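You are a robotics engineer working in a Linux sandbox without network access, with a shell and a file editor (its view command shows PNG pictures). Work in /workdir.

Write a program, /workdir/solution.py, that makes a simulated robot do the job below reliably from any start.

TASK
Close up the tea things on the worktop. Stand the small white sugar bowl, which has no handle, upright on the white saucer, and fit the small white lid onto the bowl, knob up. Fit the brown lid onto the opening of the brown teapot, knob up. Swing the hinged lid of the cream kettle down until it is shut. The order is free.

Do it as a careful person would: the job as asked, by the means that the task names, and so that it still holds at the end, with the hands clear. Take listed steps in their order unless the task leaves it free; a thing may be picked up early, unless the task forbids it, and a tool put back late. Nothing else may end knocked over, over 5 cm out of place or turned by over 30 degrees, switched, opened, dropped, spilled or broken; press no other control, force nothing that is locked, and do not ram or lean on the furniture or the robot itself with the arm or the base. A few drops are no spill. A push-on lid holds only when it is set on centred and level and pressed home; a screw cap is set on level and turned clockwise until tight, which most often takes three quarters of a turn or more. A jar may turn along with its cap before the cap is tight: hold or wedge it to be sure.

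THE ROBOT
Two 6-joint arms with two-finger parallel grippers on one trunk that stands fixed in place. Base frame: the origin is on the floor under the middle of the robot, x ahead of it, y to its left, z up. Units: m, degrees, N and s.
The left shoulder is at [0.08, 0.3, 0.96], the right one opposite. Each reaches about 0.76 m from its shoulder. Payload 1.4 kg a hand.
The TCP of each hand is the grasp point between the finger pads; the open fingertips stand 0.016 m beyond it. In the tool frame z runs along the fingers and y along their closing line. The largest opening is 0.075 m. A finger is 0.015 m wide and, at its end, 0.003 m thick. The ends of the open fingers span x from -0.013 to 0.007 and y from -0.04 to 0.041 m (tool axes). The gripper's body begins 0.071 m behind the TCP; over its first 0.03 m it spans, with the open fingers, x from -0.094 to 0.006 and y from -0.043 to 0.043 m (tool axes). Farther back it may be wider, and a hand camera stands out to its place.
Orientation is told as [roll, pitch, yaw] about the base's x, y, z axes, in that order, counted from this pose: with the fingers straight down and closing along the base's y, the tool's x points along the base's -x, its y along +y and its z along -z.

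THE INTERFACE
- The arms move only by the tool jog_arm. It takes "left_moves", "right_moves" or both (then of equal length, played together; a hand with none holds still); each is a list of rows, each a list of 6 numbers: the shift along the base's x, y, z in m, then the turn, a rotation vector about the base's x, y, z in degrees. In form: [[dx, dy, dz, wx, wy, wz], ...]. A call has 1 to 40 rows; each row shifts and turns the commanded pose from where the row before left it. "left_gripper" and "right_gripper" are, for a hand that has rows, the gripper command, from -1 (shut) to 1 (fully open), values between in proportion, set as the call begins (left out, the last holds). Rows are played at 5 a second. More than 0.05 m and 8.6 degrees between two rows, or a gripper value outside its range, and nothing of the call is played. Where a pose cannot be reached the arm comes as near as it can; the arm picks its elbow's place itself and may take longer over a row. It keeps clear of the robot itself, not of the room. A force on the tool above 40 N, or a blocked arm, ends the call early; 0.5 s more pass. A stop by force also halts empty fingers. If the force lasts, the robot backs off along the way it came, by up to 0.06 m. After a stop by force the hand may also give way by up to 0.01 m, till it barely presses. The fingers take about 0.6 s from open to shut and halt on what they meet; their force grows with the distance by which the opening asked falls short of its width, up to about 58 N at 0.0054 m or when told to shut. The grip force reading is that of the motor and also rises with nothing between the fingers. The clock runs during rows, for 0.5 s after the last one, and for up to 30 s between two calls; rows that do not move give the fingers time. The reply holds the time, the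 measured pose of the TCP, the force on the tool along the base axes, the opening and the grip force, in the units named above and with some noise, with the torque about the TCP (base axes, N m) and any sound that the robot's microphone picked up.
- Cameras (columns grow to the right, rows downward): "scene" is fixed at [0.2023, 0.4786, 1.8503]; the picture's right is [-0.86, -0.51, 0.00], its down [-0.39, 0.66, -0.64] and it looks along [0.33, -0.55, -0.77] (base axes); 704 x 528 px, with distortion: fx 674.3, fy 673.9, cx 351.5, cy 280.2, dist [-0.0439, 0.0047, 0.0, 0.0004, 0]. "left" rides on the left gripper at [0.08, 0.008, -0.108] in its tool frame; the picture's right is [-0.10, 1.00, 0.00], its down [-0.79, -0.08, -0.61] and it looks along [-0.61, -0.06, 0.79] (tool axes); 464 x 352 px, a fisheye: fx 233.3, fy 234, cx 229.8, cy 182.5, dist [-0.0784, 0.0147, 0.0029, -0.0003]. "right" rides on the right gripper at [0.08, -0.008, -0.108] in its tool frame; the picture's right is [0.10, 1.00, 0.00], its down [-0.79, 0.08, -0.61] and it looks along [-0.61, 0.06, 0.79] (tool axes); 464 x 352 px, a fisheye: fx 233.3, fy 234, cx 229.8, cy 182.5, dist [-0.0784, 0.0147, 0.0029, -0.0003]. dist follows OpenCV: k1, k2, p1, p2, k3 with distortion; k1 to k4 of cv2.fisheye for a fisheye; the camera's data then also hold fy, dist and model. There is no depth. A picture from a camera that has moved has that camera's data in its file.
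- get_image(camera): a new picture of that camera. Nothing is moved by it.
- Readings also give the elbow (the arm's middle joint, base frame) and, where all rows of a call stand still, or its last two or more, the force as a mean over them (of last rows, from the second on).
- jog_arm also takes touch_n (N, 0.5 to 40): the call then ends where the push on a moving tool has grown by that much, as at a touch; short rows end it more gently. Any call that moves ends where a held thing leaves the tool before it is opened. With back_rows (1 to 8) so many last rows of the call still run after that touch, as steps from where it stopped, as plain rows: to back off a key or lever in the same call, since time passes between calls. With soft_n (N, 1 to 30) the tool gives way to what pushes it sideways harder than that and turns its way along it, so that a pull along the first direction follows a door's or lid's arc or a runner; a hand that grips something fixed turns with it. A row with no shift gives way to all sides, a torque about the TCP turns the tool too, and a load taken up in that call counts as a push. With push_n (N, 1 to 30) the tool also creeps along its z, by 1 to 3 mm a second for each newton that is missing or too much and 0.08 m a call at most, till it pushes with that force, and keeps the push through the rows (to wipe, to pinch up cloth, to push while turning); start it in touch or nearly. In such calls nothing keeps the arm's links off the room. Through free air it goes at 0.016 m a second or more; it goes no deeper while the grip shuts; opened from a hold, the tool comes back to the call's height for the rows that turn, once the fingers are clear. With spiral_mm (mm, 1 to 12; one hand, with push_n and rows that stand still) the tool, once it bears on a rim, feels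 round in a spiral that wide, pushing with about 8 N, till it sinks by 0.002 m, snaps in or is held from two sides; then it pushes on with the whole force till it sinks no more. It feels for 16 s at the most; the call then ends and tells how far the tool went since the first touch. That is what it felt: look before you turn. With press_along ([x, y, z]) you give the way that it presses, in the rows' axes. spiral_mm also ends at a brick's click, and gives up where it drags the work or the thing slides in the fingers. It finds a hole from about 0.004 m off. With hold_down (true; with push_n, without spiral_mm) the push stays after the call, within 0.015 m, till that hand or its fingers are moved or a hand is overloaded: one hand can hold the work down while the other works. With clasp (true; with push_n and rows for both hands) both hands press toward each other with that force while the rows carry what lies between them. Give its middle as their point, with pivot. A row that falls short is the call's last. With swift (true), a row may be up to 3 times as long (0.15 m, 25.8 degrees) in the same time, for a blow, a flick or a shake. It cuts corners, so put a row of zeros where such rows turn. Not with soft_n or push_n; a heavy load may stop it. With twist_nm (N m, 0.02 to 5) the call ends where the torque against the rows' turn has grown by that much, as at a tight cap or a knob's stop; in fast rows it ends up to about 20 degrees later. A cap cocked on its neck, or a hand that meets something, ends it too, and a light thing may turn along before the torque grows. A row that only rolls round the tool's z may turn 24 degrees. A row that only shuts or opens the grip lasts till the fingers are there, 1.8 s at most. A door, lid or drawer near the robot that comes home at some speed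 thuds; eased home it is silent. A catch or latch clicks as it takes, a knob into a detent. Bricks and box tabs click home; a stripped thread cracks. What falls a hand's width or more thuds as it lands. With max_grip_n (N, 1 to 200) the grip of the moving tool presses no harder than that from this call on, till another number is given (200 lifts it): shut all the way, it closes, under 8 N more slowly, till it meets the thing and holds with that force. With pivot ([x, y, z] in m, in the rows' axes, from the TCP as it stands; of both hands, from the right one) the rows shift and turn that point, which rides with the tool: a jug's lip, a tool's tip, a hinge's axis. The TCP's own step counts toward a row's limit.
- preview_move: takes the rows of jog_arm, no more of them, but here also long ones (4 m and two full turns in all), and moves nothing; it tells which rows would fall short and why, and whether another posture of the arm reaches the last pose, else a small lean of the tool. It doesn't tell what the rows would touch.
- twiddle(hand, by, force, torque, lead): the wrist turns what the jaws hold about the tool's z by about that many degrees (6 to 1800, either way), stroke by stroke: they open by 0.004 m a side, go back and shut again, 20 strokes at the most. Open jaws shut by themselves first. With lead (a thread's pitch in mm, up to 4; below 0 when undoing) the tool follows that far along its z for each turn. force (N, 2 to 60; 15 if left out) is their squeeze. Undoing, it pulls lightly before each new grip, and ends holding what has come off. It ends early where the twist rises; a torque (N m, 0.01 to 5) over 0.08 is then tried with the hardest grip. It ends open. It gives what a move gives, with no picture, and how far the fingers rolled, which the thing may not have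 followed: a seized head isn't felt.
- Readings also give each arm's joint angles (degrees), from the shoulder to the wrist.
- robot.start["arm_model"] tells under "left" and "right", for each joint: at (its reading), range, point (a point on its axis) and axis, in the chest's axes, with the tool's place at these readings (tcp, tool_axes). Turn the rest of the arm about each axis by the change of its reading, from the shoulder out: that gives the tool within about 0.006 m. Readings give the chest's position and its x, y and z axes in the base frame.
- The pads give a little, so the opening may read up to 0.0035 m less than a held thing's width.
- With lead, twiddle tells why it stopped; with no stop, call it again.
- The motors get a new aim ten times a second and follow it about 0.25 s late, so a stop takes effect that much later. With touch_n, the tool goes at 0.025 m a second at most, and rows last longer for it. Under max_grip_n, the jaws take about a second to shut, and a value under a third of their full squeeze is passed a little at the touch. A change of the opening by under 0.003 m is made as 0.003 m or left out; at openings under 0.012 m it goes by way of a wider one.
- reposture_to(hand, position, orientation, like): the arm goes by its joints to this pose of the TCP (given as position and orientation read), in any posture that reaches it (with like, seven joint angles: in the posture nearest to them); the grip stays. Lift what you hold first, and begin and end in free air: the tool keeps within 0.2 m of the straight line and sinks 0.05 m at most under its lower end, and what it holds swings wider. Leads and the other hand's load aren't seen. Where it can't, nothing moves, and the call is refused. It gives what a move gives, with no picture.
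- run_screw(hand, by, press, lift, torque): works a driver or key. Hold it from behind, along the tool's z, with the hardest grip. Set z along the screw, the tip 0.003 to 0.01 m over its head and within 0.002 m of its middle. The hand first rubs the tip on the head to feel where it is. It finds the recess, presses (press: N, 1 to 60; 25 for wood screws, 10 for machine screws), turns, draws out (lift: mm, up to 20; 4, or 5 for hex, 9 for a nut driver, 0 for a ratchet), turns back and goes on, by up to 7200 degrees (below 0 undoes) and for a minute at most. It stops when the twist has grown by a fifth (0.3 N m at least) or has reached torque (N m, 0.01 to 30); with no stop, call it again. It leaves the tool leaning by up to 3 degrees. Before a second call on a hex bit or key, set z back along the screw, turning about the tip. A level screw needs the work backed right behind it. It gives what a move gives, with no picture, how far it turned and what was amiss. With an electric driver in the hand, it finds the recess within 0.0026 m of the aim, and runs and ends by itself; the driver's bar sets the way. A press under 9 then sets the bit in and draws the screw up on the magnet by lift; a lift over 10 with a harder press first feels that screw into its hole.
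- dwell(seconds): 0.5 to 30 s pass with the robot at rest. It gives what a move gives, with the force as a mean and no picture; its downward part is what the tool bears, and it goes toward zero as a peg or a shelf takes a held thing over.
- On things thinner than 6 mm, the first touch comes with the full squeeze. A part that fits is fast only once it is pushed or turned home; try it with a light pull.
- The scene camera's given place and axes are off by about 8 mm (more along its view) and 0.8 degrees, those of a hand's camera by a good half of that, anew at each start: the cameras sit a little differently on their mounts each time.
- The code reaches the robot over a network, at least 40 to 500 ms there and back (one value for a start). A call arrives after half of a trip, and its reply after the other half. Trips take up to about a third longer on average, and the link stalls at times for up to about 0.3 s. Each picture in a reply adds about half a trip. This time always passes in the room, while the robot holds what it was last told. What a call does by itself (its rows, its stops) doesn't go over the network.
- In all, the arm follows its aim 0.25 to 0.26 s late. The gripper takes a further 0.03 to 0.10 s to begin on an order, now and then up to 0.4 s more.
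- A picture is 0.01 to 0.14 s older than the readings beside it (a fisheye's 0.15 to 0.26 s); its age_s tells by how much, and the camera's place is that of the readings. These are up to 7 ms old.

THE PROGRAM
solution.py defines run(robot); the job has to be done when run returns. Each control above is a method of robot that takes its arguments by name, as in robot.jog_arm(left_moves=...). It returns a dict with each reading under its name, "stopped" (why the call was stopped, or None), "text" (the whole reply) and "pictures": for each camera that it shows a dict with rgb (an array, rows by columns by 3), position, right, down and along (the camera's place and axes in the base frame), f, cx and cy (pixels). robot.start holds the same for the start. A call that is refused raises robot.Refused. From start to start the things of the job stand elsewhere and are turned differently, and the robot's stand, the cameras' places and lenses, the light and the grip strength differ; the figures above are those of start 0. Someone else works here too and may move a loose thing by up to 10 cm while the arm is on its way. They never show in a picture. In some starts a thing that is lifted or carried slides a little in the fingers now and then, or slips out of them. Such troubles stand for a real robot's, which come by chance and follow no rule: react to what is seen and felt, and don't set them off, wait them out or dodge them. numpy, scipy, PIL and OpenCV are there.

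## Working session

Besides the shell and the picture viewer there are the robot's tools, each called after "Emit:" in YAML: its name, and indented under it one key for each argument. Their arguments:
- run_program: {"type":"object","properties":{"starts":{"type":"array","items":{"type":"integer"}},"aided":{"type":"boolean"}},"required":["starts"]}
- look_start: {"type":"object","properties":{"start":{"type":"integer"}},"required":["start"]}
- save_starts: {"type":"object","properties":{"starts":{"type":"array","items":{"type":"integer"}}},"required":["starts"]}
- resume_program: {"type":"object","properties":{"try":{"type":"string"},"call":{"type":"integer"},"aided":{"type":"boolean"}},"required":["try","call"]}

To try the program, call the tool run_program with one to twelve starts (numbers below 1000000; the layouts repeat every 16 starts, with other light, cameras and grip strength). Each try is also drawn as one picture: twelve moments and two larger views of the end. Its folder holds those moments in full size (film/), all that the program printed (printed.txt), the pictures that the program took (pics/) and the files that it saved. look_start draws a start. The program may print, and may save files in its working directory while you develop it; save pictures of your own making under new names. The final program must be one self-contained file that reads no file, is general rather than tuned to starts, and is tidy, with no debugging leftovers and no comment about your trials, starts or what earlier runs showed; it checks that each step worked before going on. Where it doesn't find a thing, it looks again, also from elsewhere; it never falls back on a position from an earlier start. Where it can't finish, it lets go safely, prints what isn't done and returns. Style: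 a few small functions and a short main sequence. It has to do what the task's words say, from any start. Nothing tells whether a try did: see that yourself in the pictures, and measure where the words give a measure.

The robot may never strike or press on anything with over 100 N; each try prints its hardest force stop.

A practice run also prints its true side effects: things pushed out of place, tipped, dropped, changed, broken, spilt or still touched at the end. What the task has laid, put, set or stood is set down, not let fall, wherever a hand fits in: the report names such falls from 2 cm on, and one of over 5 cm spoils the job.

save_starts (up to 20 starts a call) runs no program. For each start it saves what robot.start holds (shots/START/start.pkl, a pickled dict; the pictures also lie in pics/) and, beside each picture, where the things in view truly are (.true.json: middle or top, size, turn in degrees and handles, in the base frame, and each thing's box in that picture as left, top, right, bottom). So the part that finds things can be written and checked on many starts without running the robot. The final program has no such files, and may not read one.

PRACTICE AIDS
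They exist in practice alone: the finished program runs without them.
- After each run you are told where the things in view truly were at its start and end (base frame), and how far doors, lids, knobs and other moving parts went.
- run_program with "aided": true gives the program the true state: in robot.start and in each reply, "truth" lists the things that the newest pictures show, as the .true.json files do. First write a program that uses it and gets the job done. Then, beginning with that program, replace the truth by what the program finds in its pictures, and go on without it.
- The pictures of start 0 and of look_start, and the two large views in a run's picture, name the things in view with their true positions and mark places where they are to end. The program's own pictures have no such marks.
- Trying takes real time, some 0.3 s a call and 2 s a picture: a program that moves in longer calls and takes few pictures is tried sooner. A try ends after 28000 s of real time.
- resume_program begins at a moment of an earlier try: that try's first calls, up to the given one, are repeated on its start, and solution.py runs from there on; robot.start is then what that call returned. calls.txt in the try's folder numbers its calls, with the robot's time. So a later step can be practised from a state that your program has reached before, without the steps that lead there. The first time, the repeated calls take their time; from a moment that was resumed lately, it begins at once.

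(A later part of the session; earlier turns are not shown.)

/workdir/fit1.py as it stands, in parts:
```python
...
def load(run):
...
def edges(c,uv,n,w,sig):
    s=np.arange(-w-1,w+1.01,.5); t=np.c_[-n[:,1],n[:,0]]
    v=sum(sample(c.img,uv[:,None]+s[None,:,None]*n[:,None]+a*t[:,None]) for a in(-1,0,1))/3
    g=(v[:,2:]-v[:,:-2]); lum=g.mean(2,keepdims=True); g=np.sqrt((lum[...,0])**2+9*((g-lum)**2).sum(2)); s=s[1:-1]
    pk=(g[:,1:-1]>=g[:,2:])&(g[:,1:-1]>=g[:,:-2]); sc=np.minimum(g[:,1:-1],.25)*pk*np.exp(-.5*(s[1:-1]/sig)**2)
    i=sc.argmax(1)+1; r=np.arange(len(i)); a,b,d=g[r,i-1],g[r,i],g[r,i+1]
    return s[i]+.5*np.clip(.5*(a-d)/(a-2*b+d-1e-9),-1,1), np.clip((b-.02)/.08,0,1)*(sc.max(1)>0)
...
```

View /workdir/v/a.png

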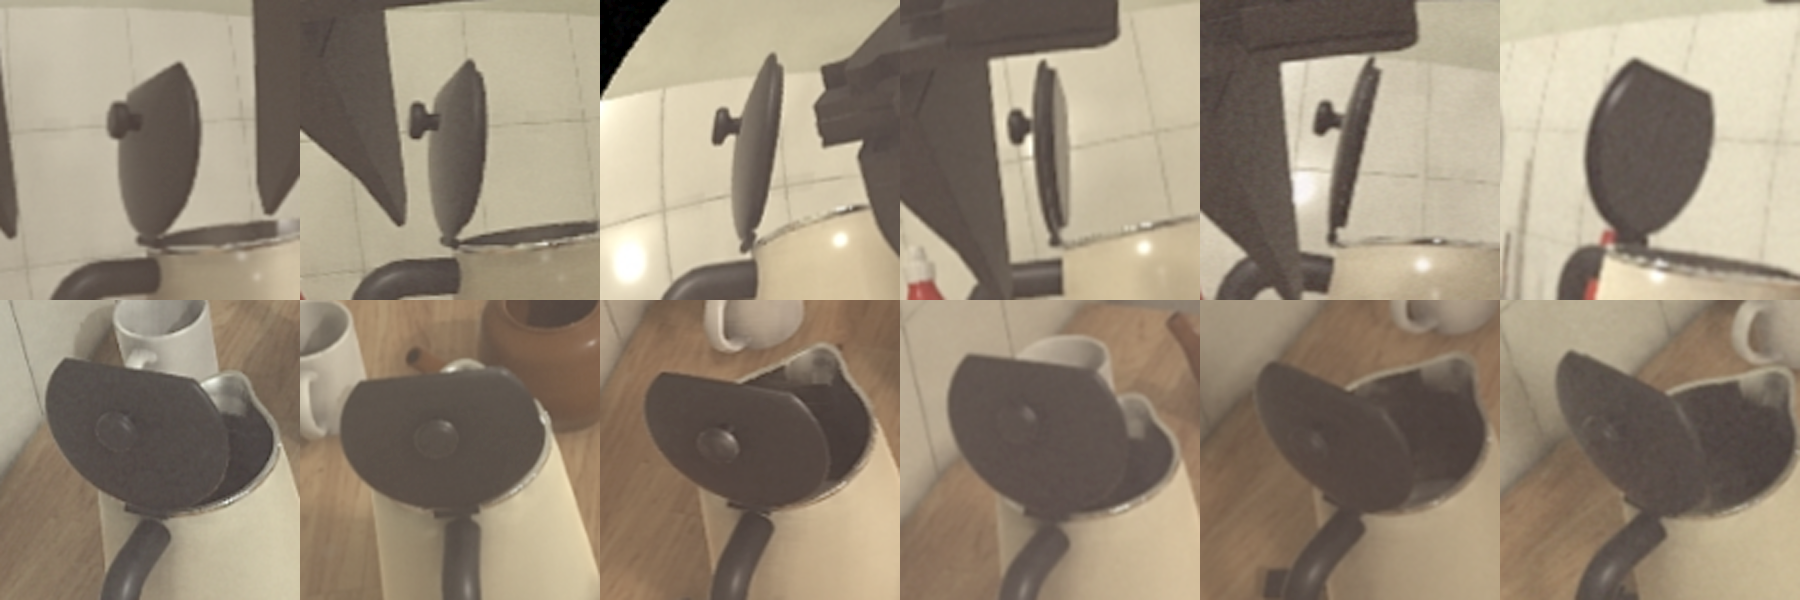

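```bash
cd /workdir
cat > p1_shapes.py <<'EOF'
"""Close up the tea things: bowl on the saucer, both loose lids on, kettle shut.

All the things are turned bodies, so they are found by fitting their outlines to the edges in
the pictures. One Kalman filter holds their places together with the errors of the cameras and
of the arms' joints, so every picture also tells where the fingers truly are.
Units are metres and radians; poses are 4 x 4 matrices.
"""
import cv2
import numpy as np
from scipy.spatial.transform import Rotation
from scipy.special import expit

DEG = np.pi / 180
UP = np.array([0.0, 0.0, 1.0])
SIDES = ("left", "right")
BOWL, SAUCER, WHITE_LID = "sugar bowl", "saucer", "white lid"
TEAPOT, BROWN_LID, KETTLE, KETTLE_LID = "teapot", "brown lid", "kettle", "kettle lid"


def millimetres(*numbers, per_point=2):
    return np.reshape(numbers, (-1, per_point)) / 1000


# (radius, height) from the middle of the foot, up the outside and back to the axis.
PROFILE = {
    KETTLE: millimetres(0, 0, 77, 0, 78.5, 18, 78.3, 30, 75, 60, 70.2, 100, 58.8, 195, 55, 195,
                        70, 40, 0, 40),
    TEAPOT: millimetres(0, 0, 45.7, 0, 46.7, 5, 52.9, 11.3, 61.7, 28.7, 66.5, 38.5, 70.3, 58, 66.2, 80,
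                        62.9, 90, 57.9, 100.6, 50.3, 107, 42.7, 111.2, 41.6, 115.5, 38.5, 116, 38, 107,
                        60, 60, 0, 10),
    SAUCER: millimetres(0, 0, 36, 0, 44, 6, 67.9, 14.4, 67, 17, 61, 17, 43, 9, 37, 4, 0, 4),
    BOWL: millimetres(0, 0, 28.5, 0, 29.8, 4.8, 38.7, 16.6, 43.4, 24.8, 44.6, 34.3, 42.6, 45.4,
                      38.7, 57.6, 39.4, 63, 38.5, 65, 35.3, 65, 35.5, 58, 41, 34, 25, 6, 0, 6),
    WHITE_LID: millimetres(0, 0, 32, 0, 32.4, 7, 39, 8, 39, 10, 24.7, 15.7, 6, 19.7, 4.7, 23.6, 6, 26,
                           9.3, 30, 9.3, 33.3, 7, 36, 0, 36),
    BROWN_LID: millimetres(0, 0, 35, 0, 35, 6, 43, 6.5, 43, 8.5, 26.6, 17.3, 6.3, 23.3, 4.7, 27.6, 6, 30,
                           9, 34, 9, 37.3, 7, 40, 0, 40),
    KETTLE_LID: millimetres(0, -2, 56, -2, 60, 0, 60, 2, 40, 7, 0, 9),
}
COLOUR = {KETTLE: "cream", TEAPOT: "brown", SAUCER: "white", BOWL: "white", WHITE_LID: "white",
          BROWN_LID: "brown", KETTLE_LID: "dark"}
WORKTOP_HEIGHT = 0.91
WORKTOP_AREA = np.array([[0.28, -0.62], [0.88, 0.40]])
HINGE_RADIUS, HINGE_HEIGHT = 0.0626, 0.199

# Edge of the shut +y finger as its own camera sees it, in the tool frame: from the root along
# the pad to the tip and back along the outside.
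FINGER = millimetres(-42, 0, -41, -26, 0, -12, -5, 0, 14, 3, 0, 16, 4, 2.5, 16, 5, 7, -8, 7, 21, -52,
                     7, 25, -66, per_point=3)


def turn(vector):
    return cv2.Rodrigues(np.asarray(vector, float))[0]


def turn_between(start, end):
    """Rotation vector, in the base frame, that takes one pose's axes to the other's."""
    return Rotation.from_matrix(end[:3, :3] @ start[:3, :3].T).as_rotvec()


def frame(place=(0, 0, 0), axes=np.eye(3)):
    pose = np.eye(4)
    pose[:3, :3], pose[:3, 3] = axes, place
    return pose


def inverse(pose):
    return frame(-pose[:3, :3].T @ pose[:3, 3], pose[:3, :3].T)


def apply(pose, points):
    return points @ pose[:3, :3].T + pose[:3, 3]


def unit(vectors):
    return vectors / (np.linalg.norm(vectors, axis=-1, keepdims=True) + 1e-12)


def hand_axes(pitch, yaw, roll=0.0):
    """Tool axes with the fingers pitched forward from straight down, heading along yaw."""
    return turn([0, 0, yaw]) @ turn([0, -pitch, 0]) @ turn([roll, 0, 0]) @ np.diag([-1.0, 1, -1])


def read_pose(reading, side):
    roll, pitch, yaw = np.radians(reading[side + "_orientation"])
    return frame(reading[side + "_position"], hand_axes(-pitch, yaw, roll))


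def picture_pose(picture):
    axes = np.transpose([picture["right"], picture["down"], picture["along"]])
    return frame(picture["position"], Rotation.from_matrix(axes).as_matrix())


def hidden_by(profile, points, eye):
    """Which points a turned body hides from the eye (all in the body's frame)."""
    low, rise = profile[:-1], np.diff(profile, axis=0)
    height = np.where(np.abs(rise[:, 1]) < 1e-6, 1e-6, rise[:, 1])
    sight = eye - points
    radius = low[:, 0] + rise[:, 0] / height * (points[:, 2:] - low[:, 1])
    flare = rise[:, 0] / height * sight[:, 2:]
    a = (sight[:, :2] ** 2).sum(1)[:, None] - flare ** 2
    b = (points[:, :2] * sight[:, :2]).sum(1)[:, None] - radius * flare
    c = (points[:, :2] ** 2).sum(1)[:, None] - radius ** 2
    square = b * b - a * c
    along = (-b + np.multiply.outer([1, -1], np.sqrt(np.abs(square)))) / a
    share = (points[:, 2:] + along * sight[:, 2:] - low[:, 1]) / height
    return ((square > 0) & (along > 1e-3) & (along < 1) & (share >= 0) & (share <= 1)).any((0, 2))


def outline(profile, eye, step):
    """Points, a step apart, on the visible outline of a turned body, and its normals there."""
    run = np.diff(profile, axis=0)
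    normal = unit(run[:, ::-1] * [1, -1])
    reach, bearing = np.hypot(*eye[:2]), np.arctan2(eye[1], eye[0])
    rows = []
    for i, (radius, height) in enumerate(profile[:-1]):
        level = normal[i] @ (radius, height - eye[2])
        if abs(level) < abs(normal[i, 0]) * reach:
            count = max(1, round(np.linalg.norm(run[i]) / step))
            swing = np.arccos(level / (normal[i, 0] * reach))
            rows += [[*(profile[i] + run[i] * (k + 0.5) / count), *normal[i], bearing + sign * swing]
                     for k in range(count) for sign in (1, -1)]
        if i and normal[i - 1] @ run[i] < 0:
            angle = np.arange(0, 2 * np.pi, step / radius)
            sight = np.c_[reach * np.cos(angle) - radius, np.full_like(angle, eye[2] - height)]
            below, above = sight @ normal[i - 1], sight @ normal[i]
            blend = unit(np.outer(abs(above), normal[i - 1]) + np.outer(abs(below), normal[i]))
            rows += [[radius, height, *blend[k], bearing + angle[k]]
                     for k in np.flatnonzero(below * above < 0)]
    radius, height, out, up, angle = np.reshape(rows, (-1, 5)).T
    points = np.c_[radius * np.cos(angle), radius * np.sin(angle), height]
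    normals = np.c_[out * np.cos(angle), out * np.sin(angle), up]
    seen = ~hidden_by(profile, points + 2e-4 * normals, eye)
    return points[seen], normals[seen]


def finger_edges(opening):
    """The two fingers' edges at this opening, in the tool frame."""
    return [(FINGER + [0, opening / 2, 0]) * [1, sign, 1] for sign in (1, -1)]


def finger_outline(opening, eye):
    """Points on the outline of the fingers' front parts, and the normals there."""
    points, normals = [], []
    for sign, edge in zip((1, -1), finger_edges(opening)):
        for start, end in zip(edge[:-2], edge[1:-1]):
            count = int(np.clip(np.linalg.norm(end - start) / 0.002, 2, 10))
            points += [start + (end - start) * (k + 0.5) / count for k in range(count)]
            normals += [sign * unit(np.cross(end - start, eye - start))] * count
    return np.array(points), np.array(normals)


class Arm:
    """Kinematics of one arm, and the pose of its camera on the tool."""

    JOINTS = [0, 1, 3, 4, 5, 6]

    def __init__(self, start, side):
        model, chest = start["arm_model"][side], np.array(start["chest position"])
        self.side = side
        self.rest = np.radians(model["at"])[self.JOINTS]
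        self.low, self.high = np.radians(model["range"])[self.JOINTS].T
        self.points = np.array(model["point"])[self.JOINTS] + chest
        self.axes = unit(np.array(model["axis"])[self.JOINTS])
        self.tool = frame(model["tcp"] + chest,
                          Rotation.from_matrix(np.transpose(model["tool_axes"])).as_matrix())
        self.mount = inverse(read_pose(start, side)) @ picture_pose(start["pictures"][side])

    def read_joints(self, reading):
        return np.radians(reading[self.side + "_joint angles"])[self.JOINTS]

    def links(self, joints):
        poses = [np.eye(4)]
        for point, axis, angle in zip(self.points, self.axes, joints - self.rest):
            axes = turn(axis * angle)
            poses.append(poses[-1] @ frame(point - axes @ point, axes))
        return poses[1:]

    def pose(self, joints):
        return self.links(joints)[-1] @ self.tool

    def step_toward(self, joints, start, goal, damping=0.005):
        """Change of the joints that takes the tool about from one pose to the other."""
        columns = []
        for link, point, axis in zip(self.links(joints), self.points, self.axes):
            axis = link[:3, :3] @ axis
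            columns.append(np.r_[np.cross(axis, start[:3, 3] - apply(link, point)), 0.2 * axis])
        slope = np.array(columns)
        error = np.r_[goal[:3, 3] - start[:3, 3], 0.2 * turn_between(start, goal)]
        return np.linalg.solve(slope @ slope.T + damping ** 2 * np.eye(6), slope @ error)

    def solve(self, goal):
        """Joints for a pose, elbow up and ranges not considered; None if it is too far."""
        joints = np.radians([0, 25, 90, 40, 90, 0])
        for _ in range(40):
            step = self.step_toward(joints, self.pose(joints), goal)
            joints = joints + step * min(1, 0.3 / (np.abs(step).max() + 1e-12))
            if np.abs(step).max() < 1e-5:
                return joints
        return None

    def heading(self, place):
        return np.arctan2(*(place - self.points[0])[1::-1])
EOF
cat > p2_see.py <<'EOF'


class View:
    """One picture: its lens, its colours and the readings that go with it."""

    def __init__(self, camera, picture, joints=None, opening=None):
        self.camera, self.picture, self.joints, self.opening = camera, picture, joints, opening
        self.pose = picture_pose(picture)
        self.rgb = cv2.GaussianBlur(picture["rgb"].astype(np.float32), (0, 0), 0.6)
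        log = np.log(cv2.GaussianBlur(self.rgb, (0, 0), 0.8) + 4)
        self.tone = np.dstack([log.mean(2), log[..., 0] - log[..., 1], log[..., 1] - log[..., 2]])
        rows, columns = np.indices(log.shape[:2])
        height, width = rows.shape
        self.clear = np.zeros(rows.shape, np.float32)
        self.clear[4:-4, 4:-4] = 1
        if camera in SIDES:
            self.clear *= np.hypot(columns - width / 2, rows - height / 2) < width / 2
            self.clear *= rows < 0.74 * height
        self.unmasked = self.clear.copy()
        self.likeness = {}

    def pixels(self, points):
        """Where points given in the camera's frame show in the picture."""
        lens, k = self.picture, self.picture["dist"]
        off_axis = np.hypot(points[..., 0], points[..., 1]) + 1e-9
        angle = np.arctan2(off_axis, points[..., 2])
        if lens["model"] == "fisheye":
            radius, terms = np.minimum(angle, 1.5), [k[3], k[2], k[1], k[0], 1]
        else:
            radius, terms = np.tan(np.minimum(angle, 1.0)), [k[4], k[1], k[0], 1]
        scale = radius * np.polyval(terms, radius ** 2) / off_axis
        return points[..., :2] * scale[..., None] * [lens["f"], lens["fy"]] + [lens["cx"], lens["cy"]]

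    def pixels_and_normals(self, points, normals):
        """Pixels of outline points given in the camera's frame, and the outward directions."""
        pixels = self.pixels(points)
        along = unit(self.pixels(points + 1e-3 * np.cross(normals, points)) - pixels)
        return pixels, along[..., ::-1] * [-1, 1]

    @staticmethod
    def sample(image, pixels):
        grid = pixels.reshape(-1, pixels.shape[-2], 2).astype(np.float32)
        values = cv2.remap(image, grid[..., 0], grid[..., 1], cv2.INTER_LINEAR)
        return values.reshape(pixels.shape[:-1] + image.shape[2:])

    def mask_fingers(self, tool_in_camera):
        for edge in finger_edges(self.opening):
            corners = [self.pixels(apply(tool_in_camera, edge)).round().astype(np.int32)]
            cv2.fillPoly(self.clear, corners, 0)
            cv2.polylines(self.clear, corners, True, 0, 9)

    def rate_colours(self, wood):
        """How much each pixel looks like each material, judged against the worktop's wood."""
        light, red, _ = np.moveaxis(self.tone - wood, 2, 0)
        self.likeness = {
            "white": expit((-red - 0.06) / 0.02) * expit((light + 0.45) / 0.12),
            "cream": expit((-red - 0.04) / 0.02),
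            "brown": expit((red + 0.02) / 0.02) * expit((-light - 0.15) / 0.06),
            "dark": expit((-red - 0.02) / 0.02) * expit((-light - 0.3) / 0.08),
        }

    def rate_outline(self, pixels, normals, colour, gap):
        """Share of an outline with the right colour just inside and another just outside."""
        inside, outside = pixels - gap * normals, pixels + gap * normals
        change = (self.sample(self.tone, inside) - self.sample(self.tone, outside)) * [1, 3, 2]
        contrast = np.minimum(np.linalg.norm(change, axis=-1) / 0.25, 1)
        alike = [self.sample(self.likeness[colour], where) for where in (inside, outside)]
        clear = self.sample(self.clear, pixels)
        merit = clear * alike[0] * contrast * (1 - 0.4 * alike[1])
        return merit.sum(-1) / np.maximum(clear.sum(-1), 0.6 * clear.shape[-1])

    def find_edges(self, pixels, normals, reach):
        """Offset of the likeliest edge along each normal, and a weight for its clearness."""
        steps = np.arange(-reach - 1, reach + 1.01, 0.5)
        line = pixels[:, None] + steps[:, None] * normals[:, None]
        across = normals[:, None, ::-1] * [1, -1]
        colour = sum(self.sample(self.rgb, line + k * across) for k in (-1, 0, 1)) / 3
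        change = colour[:, 2:] - colour[:, :-2]
        grey = change.mean(2, keepdims=True)
        slope = np.sqrt(grey[..., 0] ** 2 + 4 * ((change - grey) ** 2).sum(2))
        slope /= colour.mean((1, 2))[:, None] + 8
        before, peak, after, steps = slope[:, :-2], slope[:, 1:-1], slope[:, 2:], steps[2:-2]
        merit = np.minimum(peak, 0.2) * (peak > before) * (peak >= after) * np.exp(-(steps / reach) ** 2)
        best = np.arange(len(pixels)), merit.argmax(1)
        bend = np.minimum(before[best] - 2 * peak[best] + after[best], -1e-9)
        offset = steps[best[1]] + 0.25 * np.clip((before[best] - after[best]) / bend, -1, 1)
        return offset, np.clip((peak[best] - 0.02) / 0.05, 0, 1) * (merit[best] > 0)


class World:
    """Kalman filter over the things' poses and the errors of the cameras and joints.

    A thing is (x, y, z, tilt, tilt) in the base frame, or relative to the hand that holds it.
    The kettle's lid is (bearing of its hinge, angle by which it is open).
    """

    def __init__(self, arms):
        self.arms, self.slots, self.held, self.wood, self.last_joints = arms, {}, {}, {}, {}
        self.state, self.spread = np.zeros(0), np.zeros((0, 0))
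        self.assume("scene", np.zeros(6), [0.006, 0.006, 0.011] + [0.45 * DEG] * 3)
        for side in SIDES:
            self.assume(side, np.zeros(6), [0.004, 0.004, 0.007] + [0.3 * DEG] * 3)
            self.assume(side + " joints", np.zeros(6), np.radians([0.6, 1.7, 1.6, 2.6, 1.6, 1.8]))

    def assume(self, key, mean, deviation):
        """Start this part of the estimate afresh."""
        if key not in self.slots:
            self.slots[key] = np.arange(len(mean)) + len(self.state)
            self.state = np.r_[self.state, mean]
            self.spread = np.pad(self.spread, (0, len(mean)))
        slot = self.slots[key]
        self.state[slot] = mean
        self.spread[slot, :] = self.spread[:, slot] = 0
        self.spread[slot, slot] = np.square(deviation)

    def assume_standing(self, name, place, leeway=0.03):
        self.held.pop(name, None)
        self.assume(name, [*place[:2], WORKTOP_HEIGHT, 0, 0], [leeway, leeway, 3e-4, 2e-3, 2e-3])

    def loosen(self, key, deviation):
        self.spread[self.slots[key], self.slots[key]] += np.square(deviation)

    def value(self, key, state=None):
        return (self.state if state is None else state)[self.slots[key]]

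    def things(self):
        return [name for name in PROFILE if name in self.slots]

    def true_pose(self, side, joints, pose, state=None):
        """Where something on the tool truly is that is read to be at this pose."""
        arm = self.arms[side]
        offsets = self.value(side + " joints", state)
        return arm.pose(joints + offsets) @ inverse(arm.pose(joints)) @ pose

    def pose(self, name, state=None):
        """A thing's pose in the base frame, or in the tool frame while it is held."""
        value = self.value(name, state)
        if name == KETTLE_LID:
            return (self.pose(KETTLE, state) @ frame(axes=turn(value[0] * UP))
                    @ frame([HINGE_RADIUS, 0, HINGE_HEIGHT], turn([0, value[1], 0]))
                    @ frame([-HINGE_RADIUS, 0, 0]))
        pose = frame(value[:3], turn([*value[3:], 0]))
        return self.held[name][1] @ pose if name in self.held else pose

    def place(self, name):
        return self.pose(name)[:3, 3]

    def in_camera(self, view, names, state):
        """Poses in the camera's frame of things, of the "fingers" or of the "base"."""
        error = self.value(view.camera, state)
        from_given = inverse(frame(error[:3], turn(error[3:])))
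        from_tool, given = None, view.pose
        if view.camera in SIDES:
            from_tool = from_given @ inverse(self.arms[view.camera].mount)
            given = self.true_pose(view.camera, view.joints, given, state)
        from_base = from_given @ inverse(given)
        parents = {"fingers": from_tool, "base": from_base}
        return [parents[name] if name in parents else
                (from_tool if name in self.held else from_base) @ self.pose(name, state)
                for name in names]

    def slopes(self, function, state):
        """Derivatives of a function of the state."""
        now = function(state)
        return np.transpose([(function(state + step) - now) / 1e-6 for step in 1e-6 * np.eye(len(state))])

    def marks(self, view, name, state):
        """Outline points of a thing (own frame) that the picture should show, their pixels and
        normals, and the share of the whole outline that they are."""
        pose, = self.in_camera(view, [name], state)
        eye = inverse(pose)[:3, 3]
        if name == "fingers":
            points, normals = finger_outline(view.opening, eye)
        else:
            points, normals = outline(PROFILE[name], eye, max(0.0015, 0.008 * np.linalg.norm(eye)))
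        points_seen = apply(pose, points)
        pixels, normals = view.pixels_and_normals(points_seen, normals @ pose[:3, :3].T)
        seen = view.sample(view.unmasked if name == "fingers" else view.clear, pixels) > 0.99
        others = [other for other in self.things() if other != name and self.in_sight(view, other)]
        for other, there in zip(others, self.in_camera(view, others, state)):
            back = inverse(there)
            seen &= ~hidden_by(PROFILE[other], apply(back, points_seen), back[:3, 3])
        return points[seen], pixels[seen], normals[seen], seen.mean()

    def in_sight(self, view, name):
        return name not in self.held or self.held[name][0] == view.camera

    def support(self, view, name, state):
        """Share of a thing's visible outline that lies on edges of the picture."""
        points, pixels, normals, share = self.marks(view, name, state)
        if len(points) < 12:
            return 0.0
        offset, weight = view.find_edges(pixels, normals, 2)
        return np.mean(np.sqrt(weight) * np.exp(-(offset / 1.2) ** 2)) * min(1, share / 0.4)

    def fit(self, view, names, state, reaches=(4, 3, 2, 2)):
        """State and spread once the outlines of these things are drawn onto the edges."""
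        prior = np.linalg.inv(self.spread)
        for reach in reaches:
            marks = [self.marks(view, name, state) for name in names]
            pixels, normals = (np.vstack([mark[i] for mark in marks]) for i in (1, 2))
            if not len(pixels):
                return self.state, self.spread
            offset, weight = view.find_edges(pixels, normals, reach)
            # Neighbouring points err together, so a long outline counts only so much.
            weight *= np.concatenate([np.full(len(mark[0]), 100 / (20 + len(mark[0]))) for mark in marks])

            def along_normals(trial):
                poses = self.in_camera(view, names, trial)
                points = np.vstack([apply(pose, mark[0]) for pose, mark in zip(poses, marks)])
                return (view.pixels(points) * normals).sum(1)

            slope, step = self.slopes(along_normals, state), np.zeros_like(state)
            for _ in range(5):
                robust = weight / (1 + ((offset - slope @ step) / (reach / 3)) ** 2)
                spread = np.linalg.inv(prior + slope.T @ (robust[:, None] * slope))
                step = spread @ (slope.T @ (robust * offset) + prior @ (self.state - state))
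            state = state + step
        return state, (spread + spread.T) / 2

    def scan(self, view, name, middle, radius, heights=(0.0,)):
        """Best rating and place for a thing's outline among level shifts about a place."""
        state = self.state.copy()
        state[self.slots[name][:3]] = middle
        pose, = self.in_camera(view, [name], state)
        state[self.slots[name][:3]] += 1e-3 * UP
        eye = inverse(pose)[:3, 3]
        points, normals = outline(PROFILE[name], eye, PROFILE[name][:, 0].max() / 9)
        points, normals = apply(pose, points), normals @ pose[:3, :3].T
        per_pixel = np.linalg.norm(points.mean(0)) / view.picture["f"]
        gap = max(2.5, 0.002 / per_pixel)
        line = np.linspace(-radius, radius, 2 * int(radius / (gap * per_pixel * 0.7)) + 3)
        shifts = np.stack(np.meshgrid(line, line, heights), -1).reshape(-1, 3)
        parent = pose[:3, :3] @ turn([*self.value(name)[3:], 0]).T
        pixels = view.pixels(points + (shifts @ parent.T)[:, None])
        merit = view.rate_outline(pixels, view.pixels_and_normals(points, normals)[1], COLOUR[name], gap)
        return merit.max(), middle + shifts[merit.argmax()]

    def prepare(self, view):
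        """Let the joints' errors drift with their travel, and rate the picture's colours."""
        if view.camera in SIDES:
            travel = np.linalg.norm(view.joints - self.last_joints.get(view.camera, view.joints))
            self.loosen(view.camera + " joints", 0.002 * travel + 0.02 * DEG)
            self.last_joints[view.camera] = view.joints
            view.mask_fingers(self.in_camera(view, ["fingers"], self.state)[0])
        if view.camera not in self.wood:
            grid = np.stack(np.meshgrid(np.arange(0.36, 0.7, 0.01), np.arange(-0.4, 0.3, 0.01),
                                        WORKTOP_HEIGHT), -1).reshape(-1, 3)
            pixels = view.pixels(apply(self.in_camera(view, ["base"], self.state)[0], grid))
            tones = view.sample(view.tone, pixels[view.sample(view.clear, pixels) > 0.99])
            warmth = tones[:, 1] + tones[:, 2]
            self.wood[view.camera] = np.median(tones[warmth > np.percentile(warmth, 35)], 0)
        view.rate_colours(self.wood[view.camera])
EOF
cat > off.py <<'EOF'
import pickle,glob,time,json,sys
exec(open('p1_shapes.py').read()); exec(open('p2_see.py').read())
np.set_printoptions(precision=2,suppress=True,linewidth=190)
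TN={'sugar bowl':BOWL,'saucer':SAUCER,'sugar bowl lid':WHITE_LID,'teapot lid':BROWN_LID,'teapot':TEAPOT}
def truth(things):
    T={TN[t['name']]:np.r_[t['centre'][:2],t['foot_top_z'][0]] for t in things if t['name'] in TN}
    for t in things:
        if t['name']=='kettle lid': T[KETTLE]=np.r_[t['pivot'][:2],.91]-[0,HINGE_RADIUS,0]
    return T
def overlay(world,view,names=None,S=2,state=None):
    im=cv2.resize(view.picture['rgb'],None,fx=S,fy=S,interpolation=cv2.INTER_CUBIC).copy()
    for n in names or [t for t in world.things() if world.in_sight(view,t)]+(['fingers'] if view.camera in SIDES else []):
        for u in world.marks(view,n,world.state if state is None else state)[1]: cv2.circle(im,tuple(np.round((u+.5)*S-.5).astype(int).tolist()),1,(0,255,0),-1)
    return im[::-1,::-1] if view.camera in SIDES else im
def montage(ims,cols,path='v/a.png'):
    ims=list(ims); h=max(i.shape[0] for i in ims); w=max(i.shape[1] for i in ims)
    ims=[np.pad(i,((0,h-i.shape[0]),(0,w-i.shape[1]),(0,0))) for i in ims]
    while len(ims)%cols: ims.append(ims[0]*0)
    cv2.imwrite(path,np.vstack([np.hstack(ims[i:i+cols]) for i in range(0,len(ims),cols)])[:,:,::-1])
EOF
cat > t9.py <<'EOF'
exec(open('off.py').read())
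# scene detection: tile scan, list the top candidates per thing
for i in range(20):
    st=pickle.load(open(f'shots/{i}/start.pkl','rb')); T=truth(json.load(open(f'shots/{i}/pics/000_scene.true.json'))['things'])
    W=World({s:Arm(st,s) for s in SIDES}); v=View('scene',st['pictures']['scene']); W.prepare(v); t0=time.time(); o=''
    for n in T:
        W.assume_standing(n,[0,0])
        c=[W.scan(v,n,np.array([x,y,.91]),.05) for x in np.arange(.33,.88,.1) for y in np.arange(-.57,.4,.1)]
        good=max([m for m,p in c if np.linalg.norm(p-T[n])<.035]+[0]); bad=max([(m,*p[:2]) for m,p in c if np.linalg.norm(p-T[n])>=.035])
        o+=f'{n[:7]} {good:.2f}/{bad[0]:.2f} '
    print(i,o,round(time.time()-t0,1))
EOF
python3 t9.py
```

```text
0 sugar b 0.85/0.47 saucer 0.90/0.48 white l 0.83/0.61 brown l 0.72/0.45 teapot 0.66/0.28 kettle 0.62/0.42  4.8
1 sugar b 0.84/0.57 saucer 0.96/0.53 white l 0.69/0.66 brown l 0.76/0.51 teapot 0.68/0.34 kettle 0.61/0.41  2.8
2 sugar b 0.57/0.54 saucer 0.97/0.55 white l 0.44/0.62 brown l 0.76/0.57 teapot 0.67/0.32 kettle 0.57/0.40  3.1
3 sugar b 0.86/0.58 saucer 0.95/0.53 white l 0.79/0.66 brown l 0.78/0.55 teapot 0.70/0.38 kettle 0.64/0.41  2.7
4 sugar b 0.53/0.56 saucer 0.96/0.51 white l 0.58/0.69 brown l 0.68/0.61 teapot 0.38/0.70 kettle 0.55/0.44  2.4
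5 sugar b 0.85/0.57 saucer 0.96/0.47 white l 0.82/0.62 brown l 0.67/0.51 teapot 0.65/0.39 kettle 0.56/0.35  6.3
6 sugar b 0.85/0.57 saucer 0.97/0.51 white l 0.85/0.62 brown l 0.76/0.49 teapot 0.63/0.29 kettle 0.63/0.41  4.7
7 sugar b 0.81/0.54 saucer 0.90/0.48 white l 0.54/0.60 brown l 0.76/0.56 teapot 0.73/0.34 kettle 0.62/0.41  3.8
8 sugar b 0.83/0.65 saucer 0.93/0.41 white l 0.81/0.64 brown l 0.75/0.55 teapot 0.55/0.24 kettle 0.62/0.34  6.2
9 sugar b 0.85/0.60 saucer 0.96/0.55 white l 0.83/0.64 brown l 0.69/0.56 teapot 0.68/0.26 kettle 0.61/0.39  4.8
10 sugar b 0.84/0.64 saucer 0.95/0.61 white l 0.54/0.64 brown l 0.78/0.48 teapot 0.64/0.30 kettle 0.65/0.44  3.3
11 sugar b 0.76/0.53 saucer 0.75/0.53 white l 0.55/0.64 brown l 0.62/0.63 teapot 0.71/0.57 kettle 0.58/0.45  3.4
12 sugar b 0.81/0.46 saucer 0.93/0.49 white l 0.58/0.64 brown l 0.76/0.43 teapot 0.61/0.30 kettle 0.60/0.37  4.9
13 sugar b 0.82/0.53 saucer 0.95/0.54 white l 0.61/0.70 brown l 0.80/0.52 teapot 0.66/0.43 kettle 0.62/0.41  3.0
14 sugar b 0.84/0.58 saucer 0.96/0.48 white l 0.81/0.62 brown l 0.64/0.66 teapot 0.55/0.26 kettle 0.63/0.36  5.6
15 sugar b 0.82/0.55 saucer 0.96/0.57 white l 0.86/0.65 brown l 0.84/0.61 teapot 0.72/0.53 kettle 0.61/0.50  2.7
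16 sugar b 0.84/0.51 saucer 0.91/0.48 white l 0.80/0.62 brown l 0.71/0.47 teapot 0.68/0.27 kettle 0.63/0.43  5.6
17 sugar b 0.82/0.56 saucer 0.94/0.59 white l 0.81/0.62 brown l 0.73/0.54 teapot 0.64/0.37 kettle 0.64/0.41  2.6
18 sugar b 0.84/0.65 saucer 0.93/0.44 white l 0.61/0.64 brown l 0.79/0.48 teapot 0.52/0.25 kettle 0.59/0.42  6.0
19 sugar b 0.83/0.57 saucer 0.96/0.52 white l 0.82/0.63 brown l 0.78/0.51 teapot 0.68/0.36 kettle 0.62/0.38  2.5
```

```bash
cd /workdir && ls && cat p1_shapes.py
```

```text
__pycache__
cams.pkl
cams2.pkl
fit1.py
fit2.py
kin.py
off.py
p1_shapes.py
p2_see.py
pics
runs
scenes.pkl
shots
solution.py
start0
t1.py
t2.py
t3.py
t4.py
t5.py
t6.py
t7.py
t8.py
t9.py
v
vis.py
"""Close up the tea things: bowl on the saucer, both loose lids on, kettle shut.

All the things are turned bodies, so they are found by fitting their outlines to the edges in
the pictures. One Kalman filter holds their places together with the errors of the cameras and
of the arms' joints, so every picture also tells where the fingers truly are.
Units are metres and radians; poses are 4 x 4 matrices.
"""
import cv2
import numpy as np
from scipy.spatial.transform import Rotation
from scipy.special import expit

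DEG = np.pi / 180
UP = np.array([0.0, 0.0, 1.0])
SIDES = ("left", "right")
BOWL, SAUCER, WHITE_LID = "sugar bowl", "saucer", "white lid"
TEAPOT, BROWN_LID, KETTLE, KETTLE_LID = "teapot", "brown lid", "kettle", "kettle lid"


def millimetres(*numbers, per_point=2):
    return np.reshape(numbers, (-1, per_point)) / 1000


# (radius, height) from the middle of the foot, up the outside and back to the axis.
PROFILE = {
    KETTLE: millimetres(0, 0, 77, 0, 78.5, 18, 78.3, 30, 75, 60, 70.2, 100, 58.8, 195, 55, 195,
                        70, 40, 0, 40),
    TEAPOT: millimetres(0, 0, 45.7, 0, 46.7, 5, 52.9, 11.3, 61.7, 28.7, 66.5, 38.5, 70.3, 58, 66.2, 80,
                        62.9, 90, 57.9, 100.6, 50.3, 107, 42.7, 111.2, 41.6, 115.5, 38.5, 116, 38, 107,
                        60, 60, 0, 10),
    SAUCER: millimetres(0, 0, 36, 0, 44, 6, 67.9, 14.4, 67, 17, 61, 17, 43, 9, 37, 4, 0, 4),
    BOWL: millimetres(0, 0, 28.5, 0, 29.8, 4.8, 38.7, 16.6, 43.4, 24.8, 44.6, 34.3, 42.6, 45.4,
                      38.7, 57.6, 39.4, 63, 38.5, 65, 35.3, 65, 35.5, 58, 41, 34, 25, 6, 0, 6),
    WHITE_LID: millimetres(0, 0, 32, 0, 32.4, 7, 39, 8, 39, 10, 24.7, 15.7, 6, 19.7, 4.7, 23.6, 6, 26,
                           9.3, 30, 9.3, 33.3, 7, 36, 0, 36),
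    BROWN_LID: millimetres(0, 0, 35, 0, 35, 6, 43, 6.5, 43, 8.5, 26.6, 17.3, 6.3, 23.3, 4.7, 27.6, 6, 30,
                           9, 34, 9, 37.3, 7, 40, 0, 40),
    KETTLE_LID: millimetres(0, -2, 56, -2, 60, 0, 60, 2, 40, 7, 0, 9),
}
COLOUR = {KETTLE: "cream", TEAPOT: "brown", SAUCER: "white", BOWL: "white", WHITE_LID: "white",
          BROWN_LID: "brown", KETTLE_LID: "dark"}
WORKTOP_HEIGHT = 0.91
WORKTOP_AREA = np.array([[0.28, -0.62], [0.88, 0.40]])
HINGE_RADIUS, HINGE_HEIGHT = 0.0626, 0.199

# Edge of the shut +y finger as its own camera sees it, in the tool frame: from the root along
# the pad to the tip and back along the outside.
FINGER = millimetres(-42, 0, -41, -26, 0, -12, -5, 0, 14, 3, 0, 16, 4, 2.5, 16, 5, 7, -8, 7, 21, -52,
                     7, 25, -66, per_point=3)


def turn(vector):
    return cv2.Rodrigues(np.asarray(vector, float))[0]


def turn_between(start, end):
    """Rotation vector, in the base frame, that takes one pose's axes to the other's."""
    return Rotation.from_matrix(end[:3, :3] @ start[:3, :3].T).as_rotvec()


def frame(place=(0, 0, 0), axes=np.eye(3)):
    pose = np.eye(4)
    pose[:3, :3], pose[:3, 3] = axes, place
    return pose


def inverse(pose):
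    return frame(-pose[:3, :3].T @ pose[:3, 3], pose[:3, :3].T)


def apply(pose, points):
    return points @ pose[:3, :3].T + pose[:3, 3]


def unit(vectors):
    return vectors / (np.linalg.norm(vectors, axis=-1, keepdims=True) + 1e-12)


def hand_axes(pitch, yaw, roll=0.0):
    """Tool axes with the fingers pitched forward from straight down, heading along yaw."""
    return turn([0, 0, yaw]) @ turn([0, -pitch, 0]) @ turn([roll, 0, 0]) @ np.diag([-1.0, 1, -1])


def read_pose(reading, side):
    roll, pitch, yaw = np.radians(reading[side + "_orientation"])
    return frame(reading[side + "_position"], hand_axes(-pitch, yaw, roll))


def picture_pose(picture):
    axes = np.transpose([picture["right"], picture["down"], picture["along"]])
    return frame(picture["position"], Rotation.from_matrix(axes).as_matrix())


def hidden_by(profile, points, eye):
    """Which points a turned body hides from the eye (all in the body's frame)."""
    low, rise = profile[:-1], np.diff(profile, axis=0)
    height = np.where(np.abs(rise[:, 1]) < 1e-6, 1e-6, rise[:, 1])
    sight = eye - points
    radius = low[:, 0] + rise[:, 0] / height * (points[:, 2:] - low[:, 1])
    flare = rise[:, 0] / height * sight[:, 2:]
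    a = (sight[:, :2] ** 2).sum(1)[:, None] - flare ** 2
    b = (points[:, :2] * sight[:, :2]).sum(1)[:, None] - radius * flare
    c = (points[:, :2] ** 2).sum(1)[:, None] - radius ** 2
    square = b * b - a * c
    along = (-b + np.multiply.outer([1, -1], np.sqrt(np.abs(square)))) / a
    share = (points[:, 2:] + along * sight[:, 2:] - low[:, 1]) / height
    return ((square > 0) & (along > 1e-3) & (along < 1) & (share >= 0) & (share <= 1)).any((0, 2))


def outline(profile, eye, step):
    """Points, a step apart, on the visible outline of a turned body, and its normals there."""
    run = np.diff(profile, axis=0)
    normal = unit(run[:, ::-1] * [1, -1])
    reach, bearing = np.hypot(*eye[:2]), np.arctan2(eye[1], eye[0])
    rows = []
    for i, (radius, height) in enumerate(profile[:-1]):
        level = normal[i] @ (radius, height - eye[2])
        if abs(level) < abs(normal[i, 0]) * reach:
            count = max(1, round(np.linalg.norm(run[i]) / step))
            swing = np.arccos(level / (normal[i, 0] * reach))
            rows += [[*(profile[i] + run[i] * (k + 0.5) / count), *normal[i], bearing + sign * swing]
                     for k in range(count) for sign in (1, -1)]
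        if i and normal[i - 1] @ run[i] < 0:
            angle = np.arange(0, 2 * np.pi, step / radius)
            sight = np.c_[reach * np.cos(angle) - radius, np.full_like(angle, eye[2] - height)]
            below, above = sight @ normal[i - 1], sight @ normal[i]
            blend = unit(np.outer(abs(above), normal[i - 1]) + np.outer(abs(below), normal[i]))
            rows += [[radius, height, *blend[k], bearing + angle[k]]
                     for k in np.flatnonzero(below * above < 0)]
    radius, height, out, up, angle = np.reshape(rows, (-1, 5)).T
    points = np.c_[radius * np.cos(angle), radius * np.sin(angle), height]
    normals = np.c_[out * np.cos(angle), out * np.sin(angle), up]
    seen = ~hidden_by(profile, points + 2e-4 * normals, eye)
    return points[seen], normals[seen]


def finger_edges(opening):
    """The two fingers' edges at this opening, in the tool frame."""
    return [(FINGER + [0, opening / 2, 0]) * [1, sign, 1] for sign in (1, -1)]


def finger_outline(opening, eye):
    """Points on the outline of the fingers' front parts, and the normals there."""
    points, normals = [], []
    for sign, edge in zip((1, -1), finger_edges(opening)):
        for start, end in zip(edge[:-2], edge[1:-1]):
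            count = int(np.clip(np.linalg.norm(end - start) / 0.002, 2, 10))
            points += [start + (end - start) * (k + 0.5) / count for k in range(count)]
            normals += [sign * unit(np.cross(end - start, eye - start))] * count
    return np.array(points), np.array(normals)


class Arm:
    """Kinematics of one arm, and the pose of its camera on the tool."""

    JOINTS = [0, 1, 3, 4, 5, 6]

    def __init__(self, start, side):
        model, chest = start["arm_model"][side], np.array(start["chest position"])
        self.side = side
        self.rest = np.radians(model["at"])[self.JOINTS]
        self.low, self.high = np.radians(model["range"])[self.JOINTS].T
        self.points = np.array(model["point"])[self.JOINTS] + chest
        self.axes = unit(np.array(model["axis"])[self.JOINTS])
        self.tool = frame(model["tcp"] + chest,
                          Rotation.from_matrix(np.transpose(model["tool_axes"])).as_matrix())
        self.mount = inverse(read_pose(start, side)) @ picture_pose(start["pictures"][side])

    def read_joints(self, reading):
        return np.radians(reading[self.side + "_joint angles"])[self.JOINTS]

    def links(self, joints):
        poses = [np.eye(4)]
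        for point, axis, angle in zip(self.points, self.axes, joints - self.rest):
            axes = turn(axis * angle)
            poses.append(poses[-1] @ frame(point - axes @ point, axes))
        return poses[1:]

    def pose(self, joints):
        return self.links(joints)[-1] @ self.tool

    def step_toward(self, joints, start, goal, damping=0.005):
        """Change of the joints that takes the tool about from one pose to the other."""
        columns = []
        for link, point, axis in zip(self.links(joints), self.points, self.axes):
            axis = link[:3, :3] @ axis
            columns.append(np.r_[np.cross(axis, start[:3, 3] - apply(link, point)), 0.2 * axis])
        slope = np.array(columns)
        error = np.r_[goal[:3, 3] - start[:3, 3], 0.2 * turn_between(start, goal)]
        return np.linalg.solve(slope @ slope.T + damping ** 2 * np.eye(6), slope @ error)

    def solve(self, goal):
        """Joints for a pose, elbow up and ranges not considered; None if it is too far."""
        joints = np.radians([0, 25, 90, 40, 90, 0])
        for _ in range(40):
            step = self.step_toward(joints, self.pose(joints), goal)
            joints = joints + step * min(1, 0.3 / (np.abs(step).max() + 1e-12))
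            if np.abs(step).max() < 1e-5:
                return joints
        return None

    def heading(self, place):
        return np.arctan2(*(place - self.points[0])[1::-1])
```

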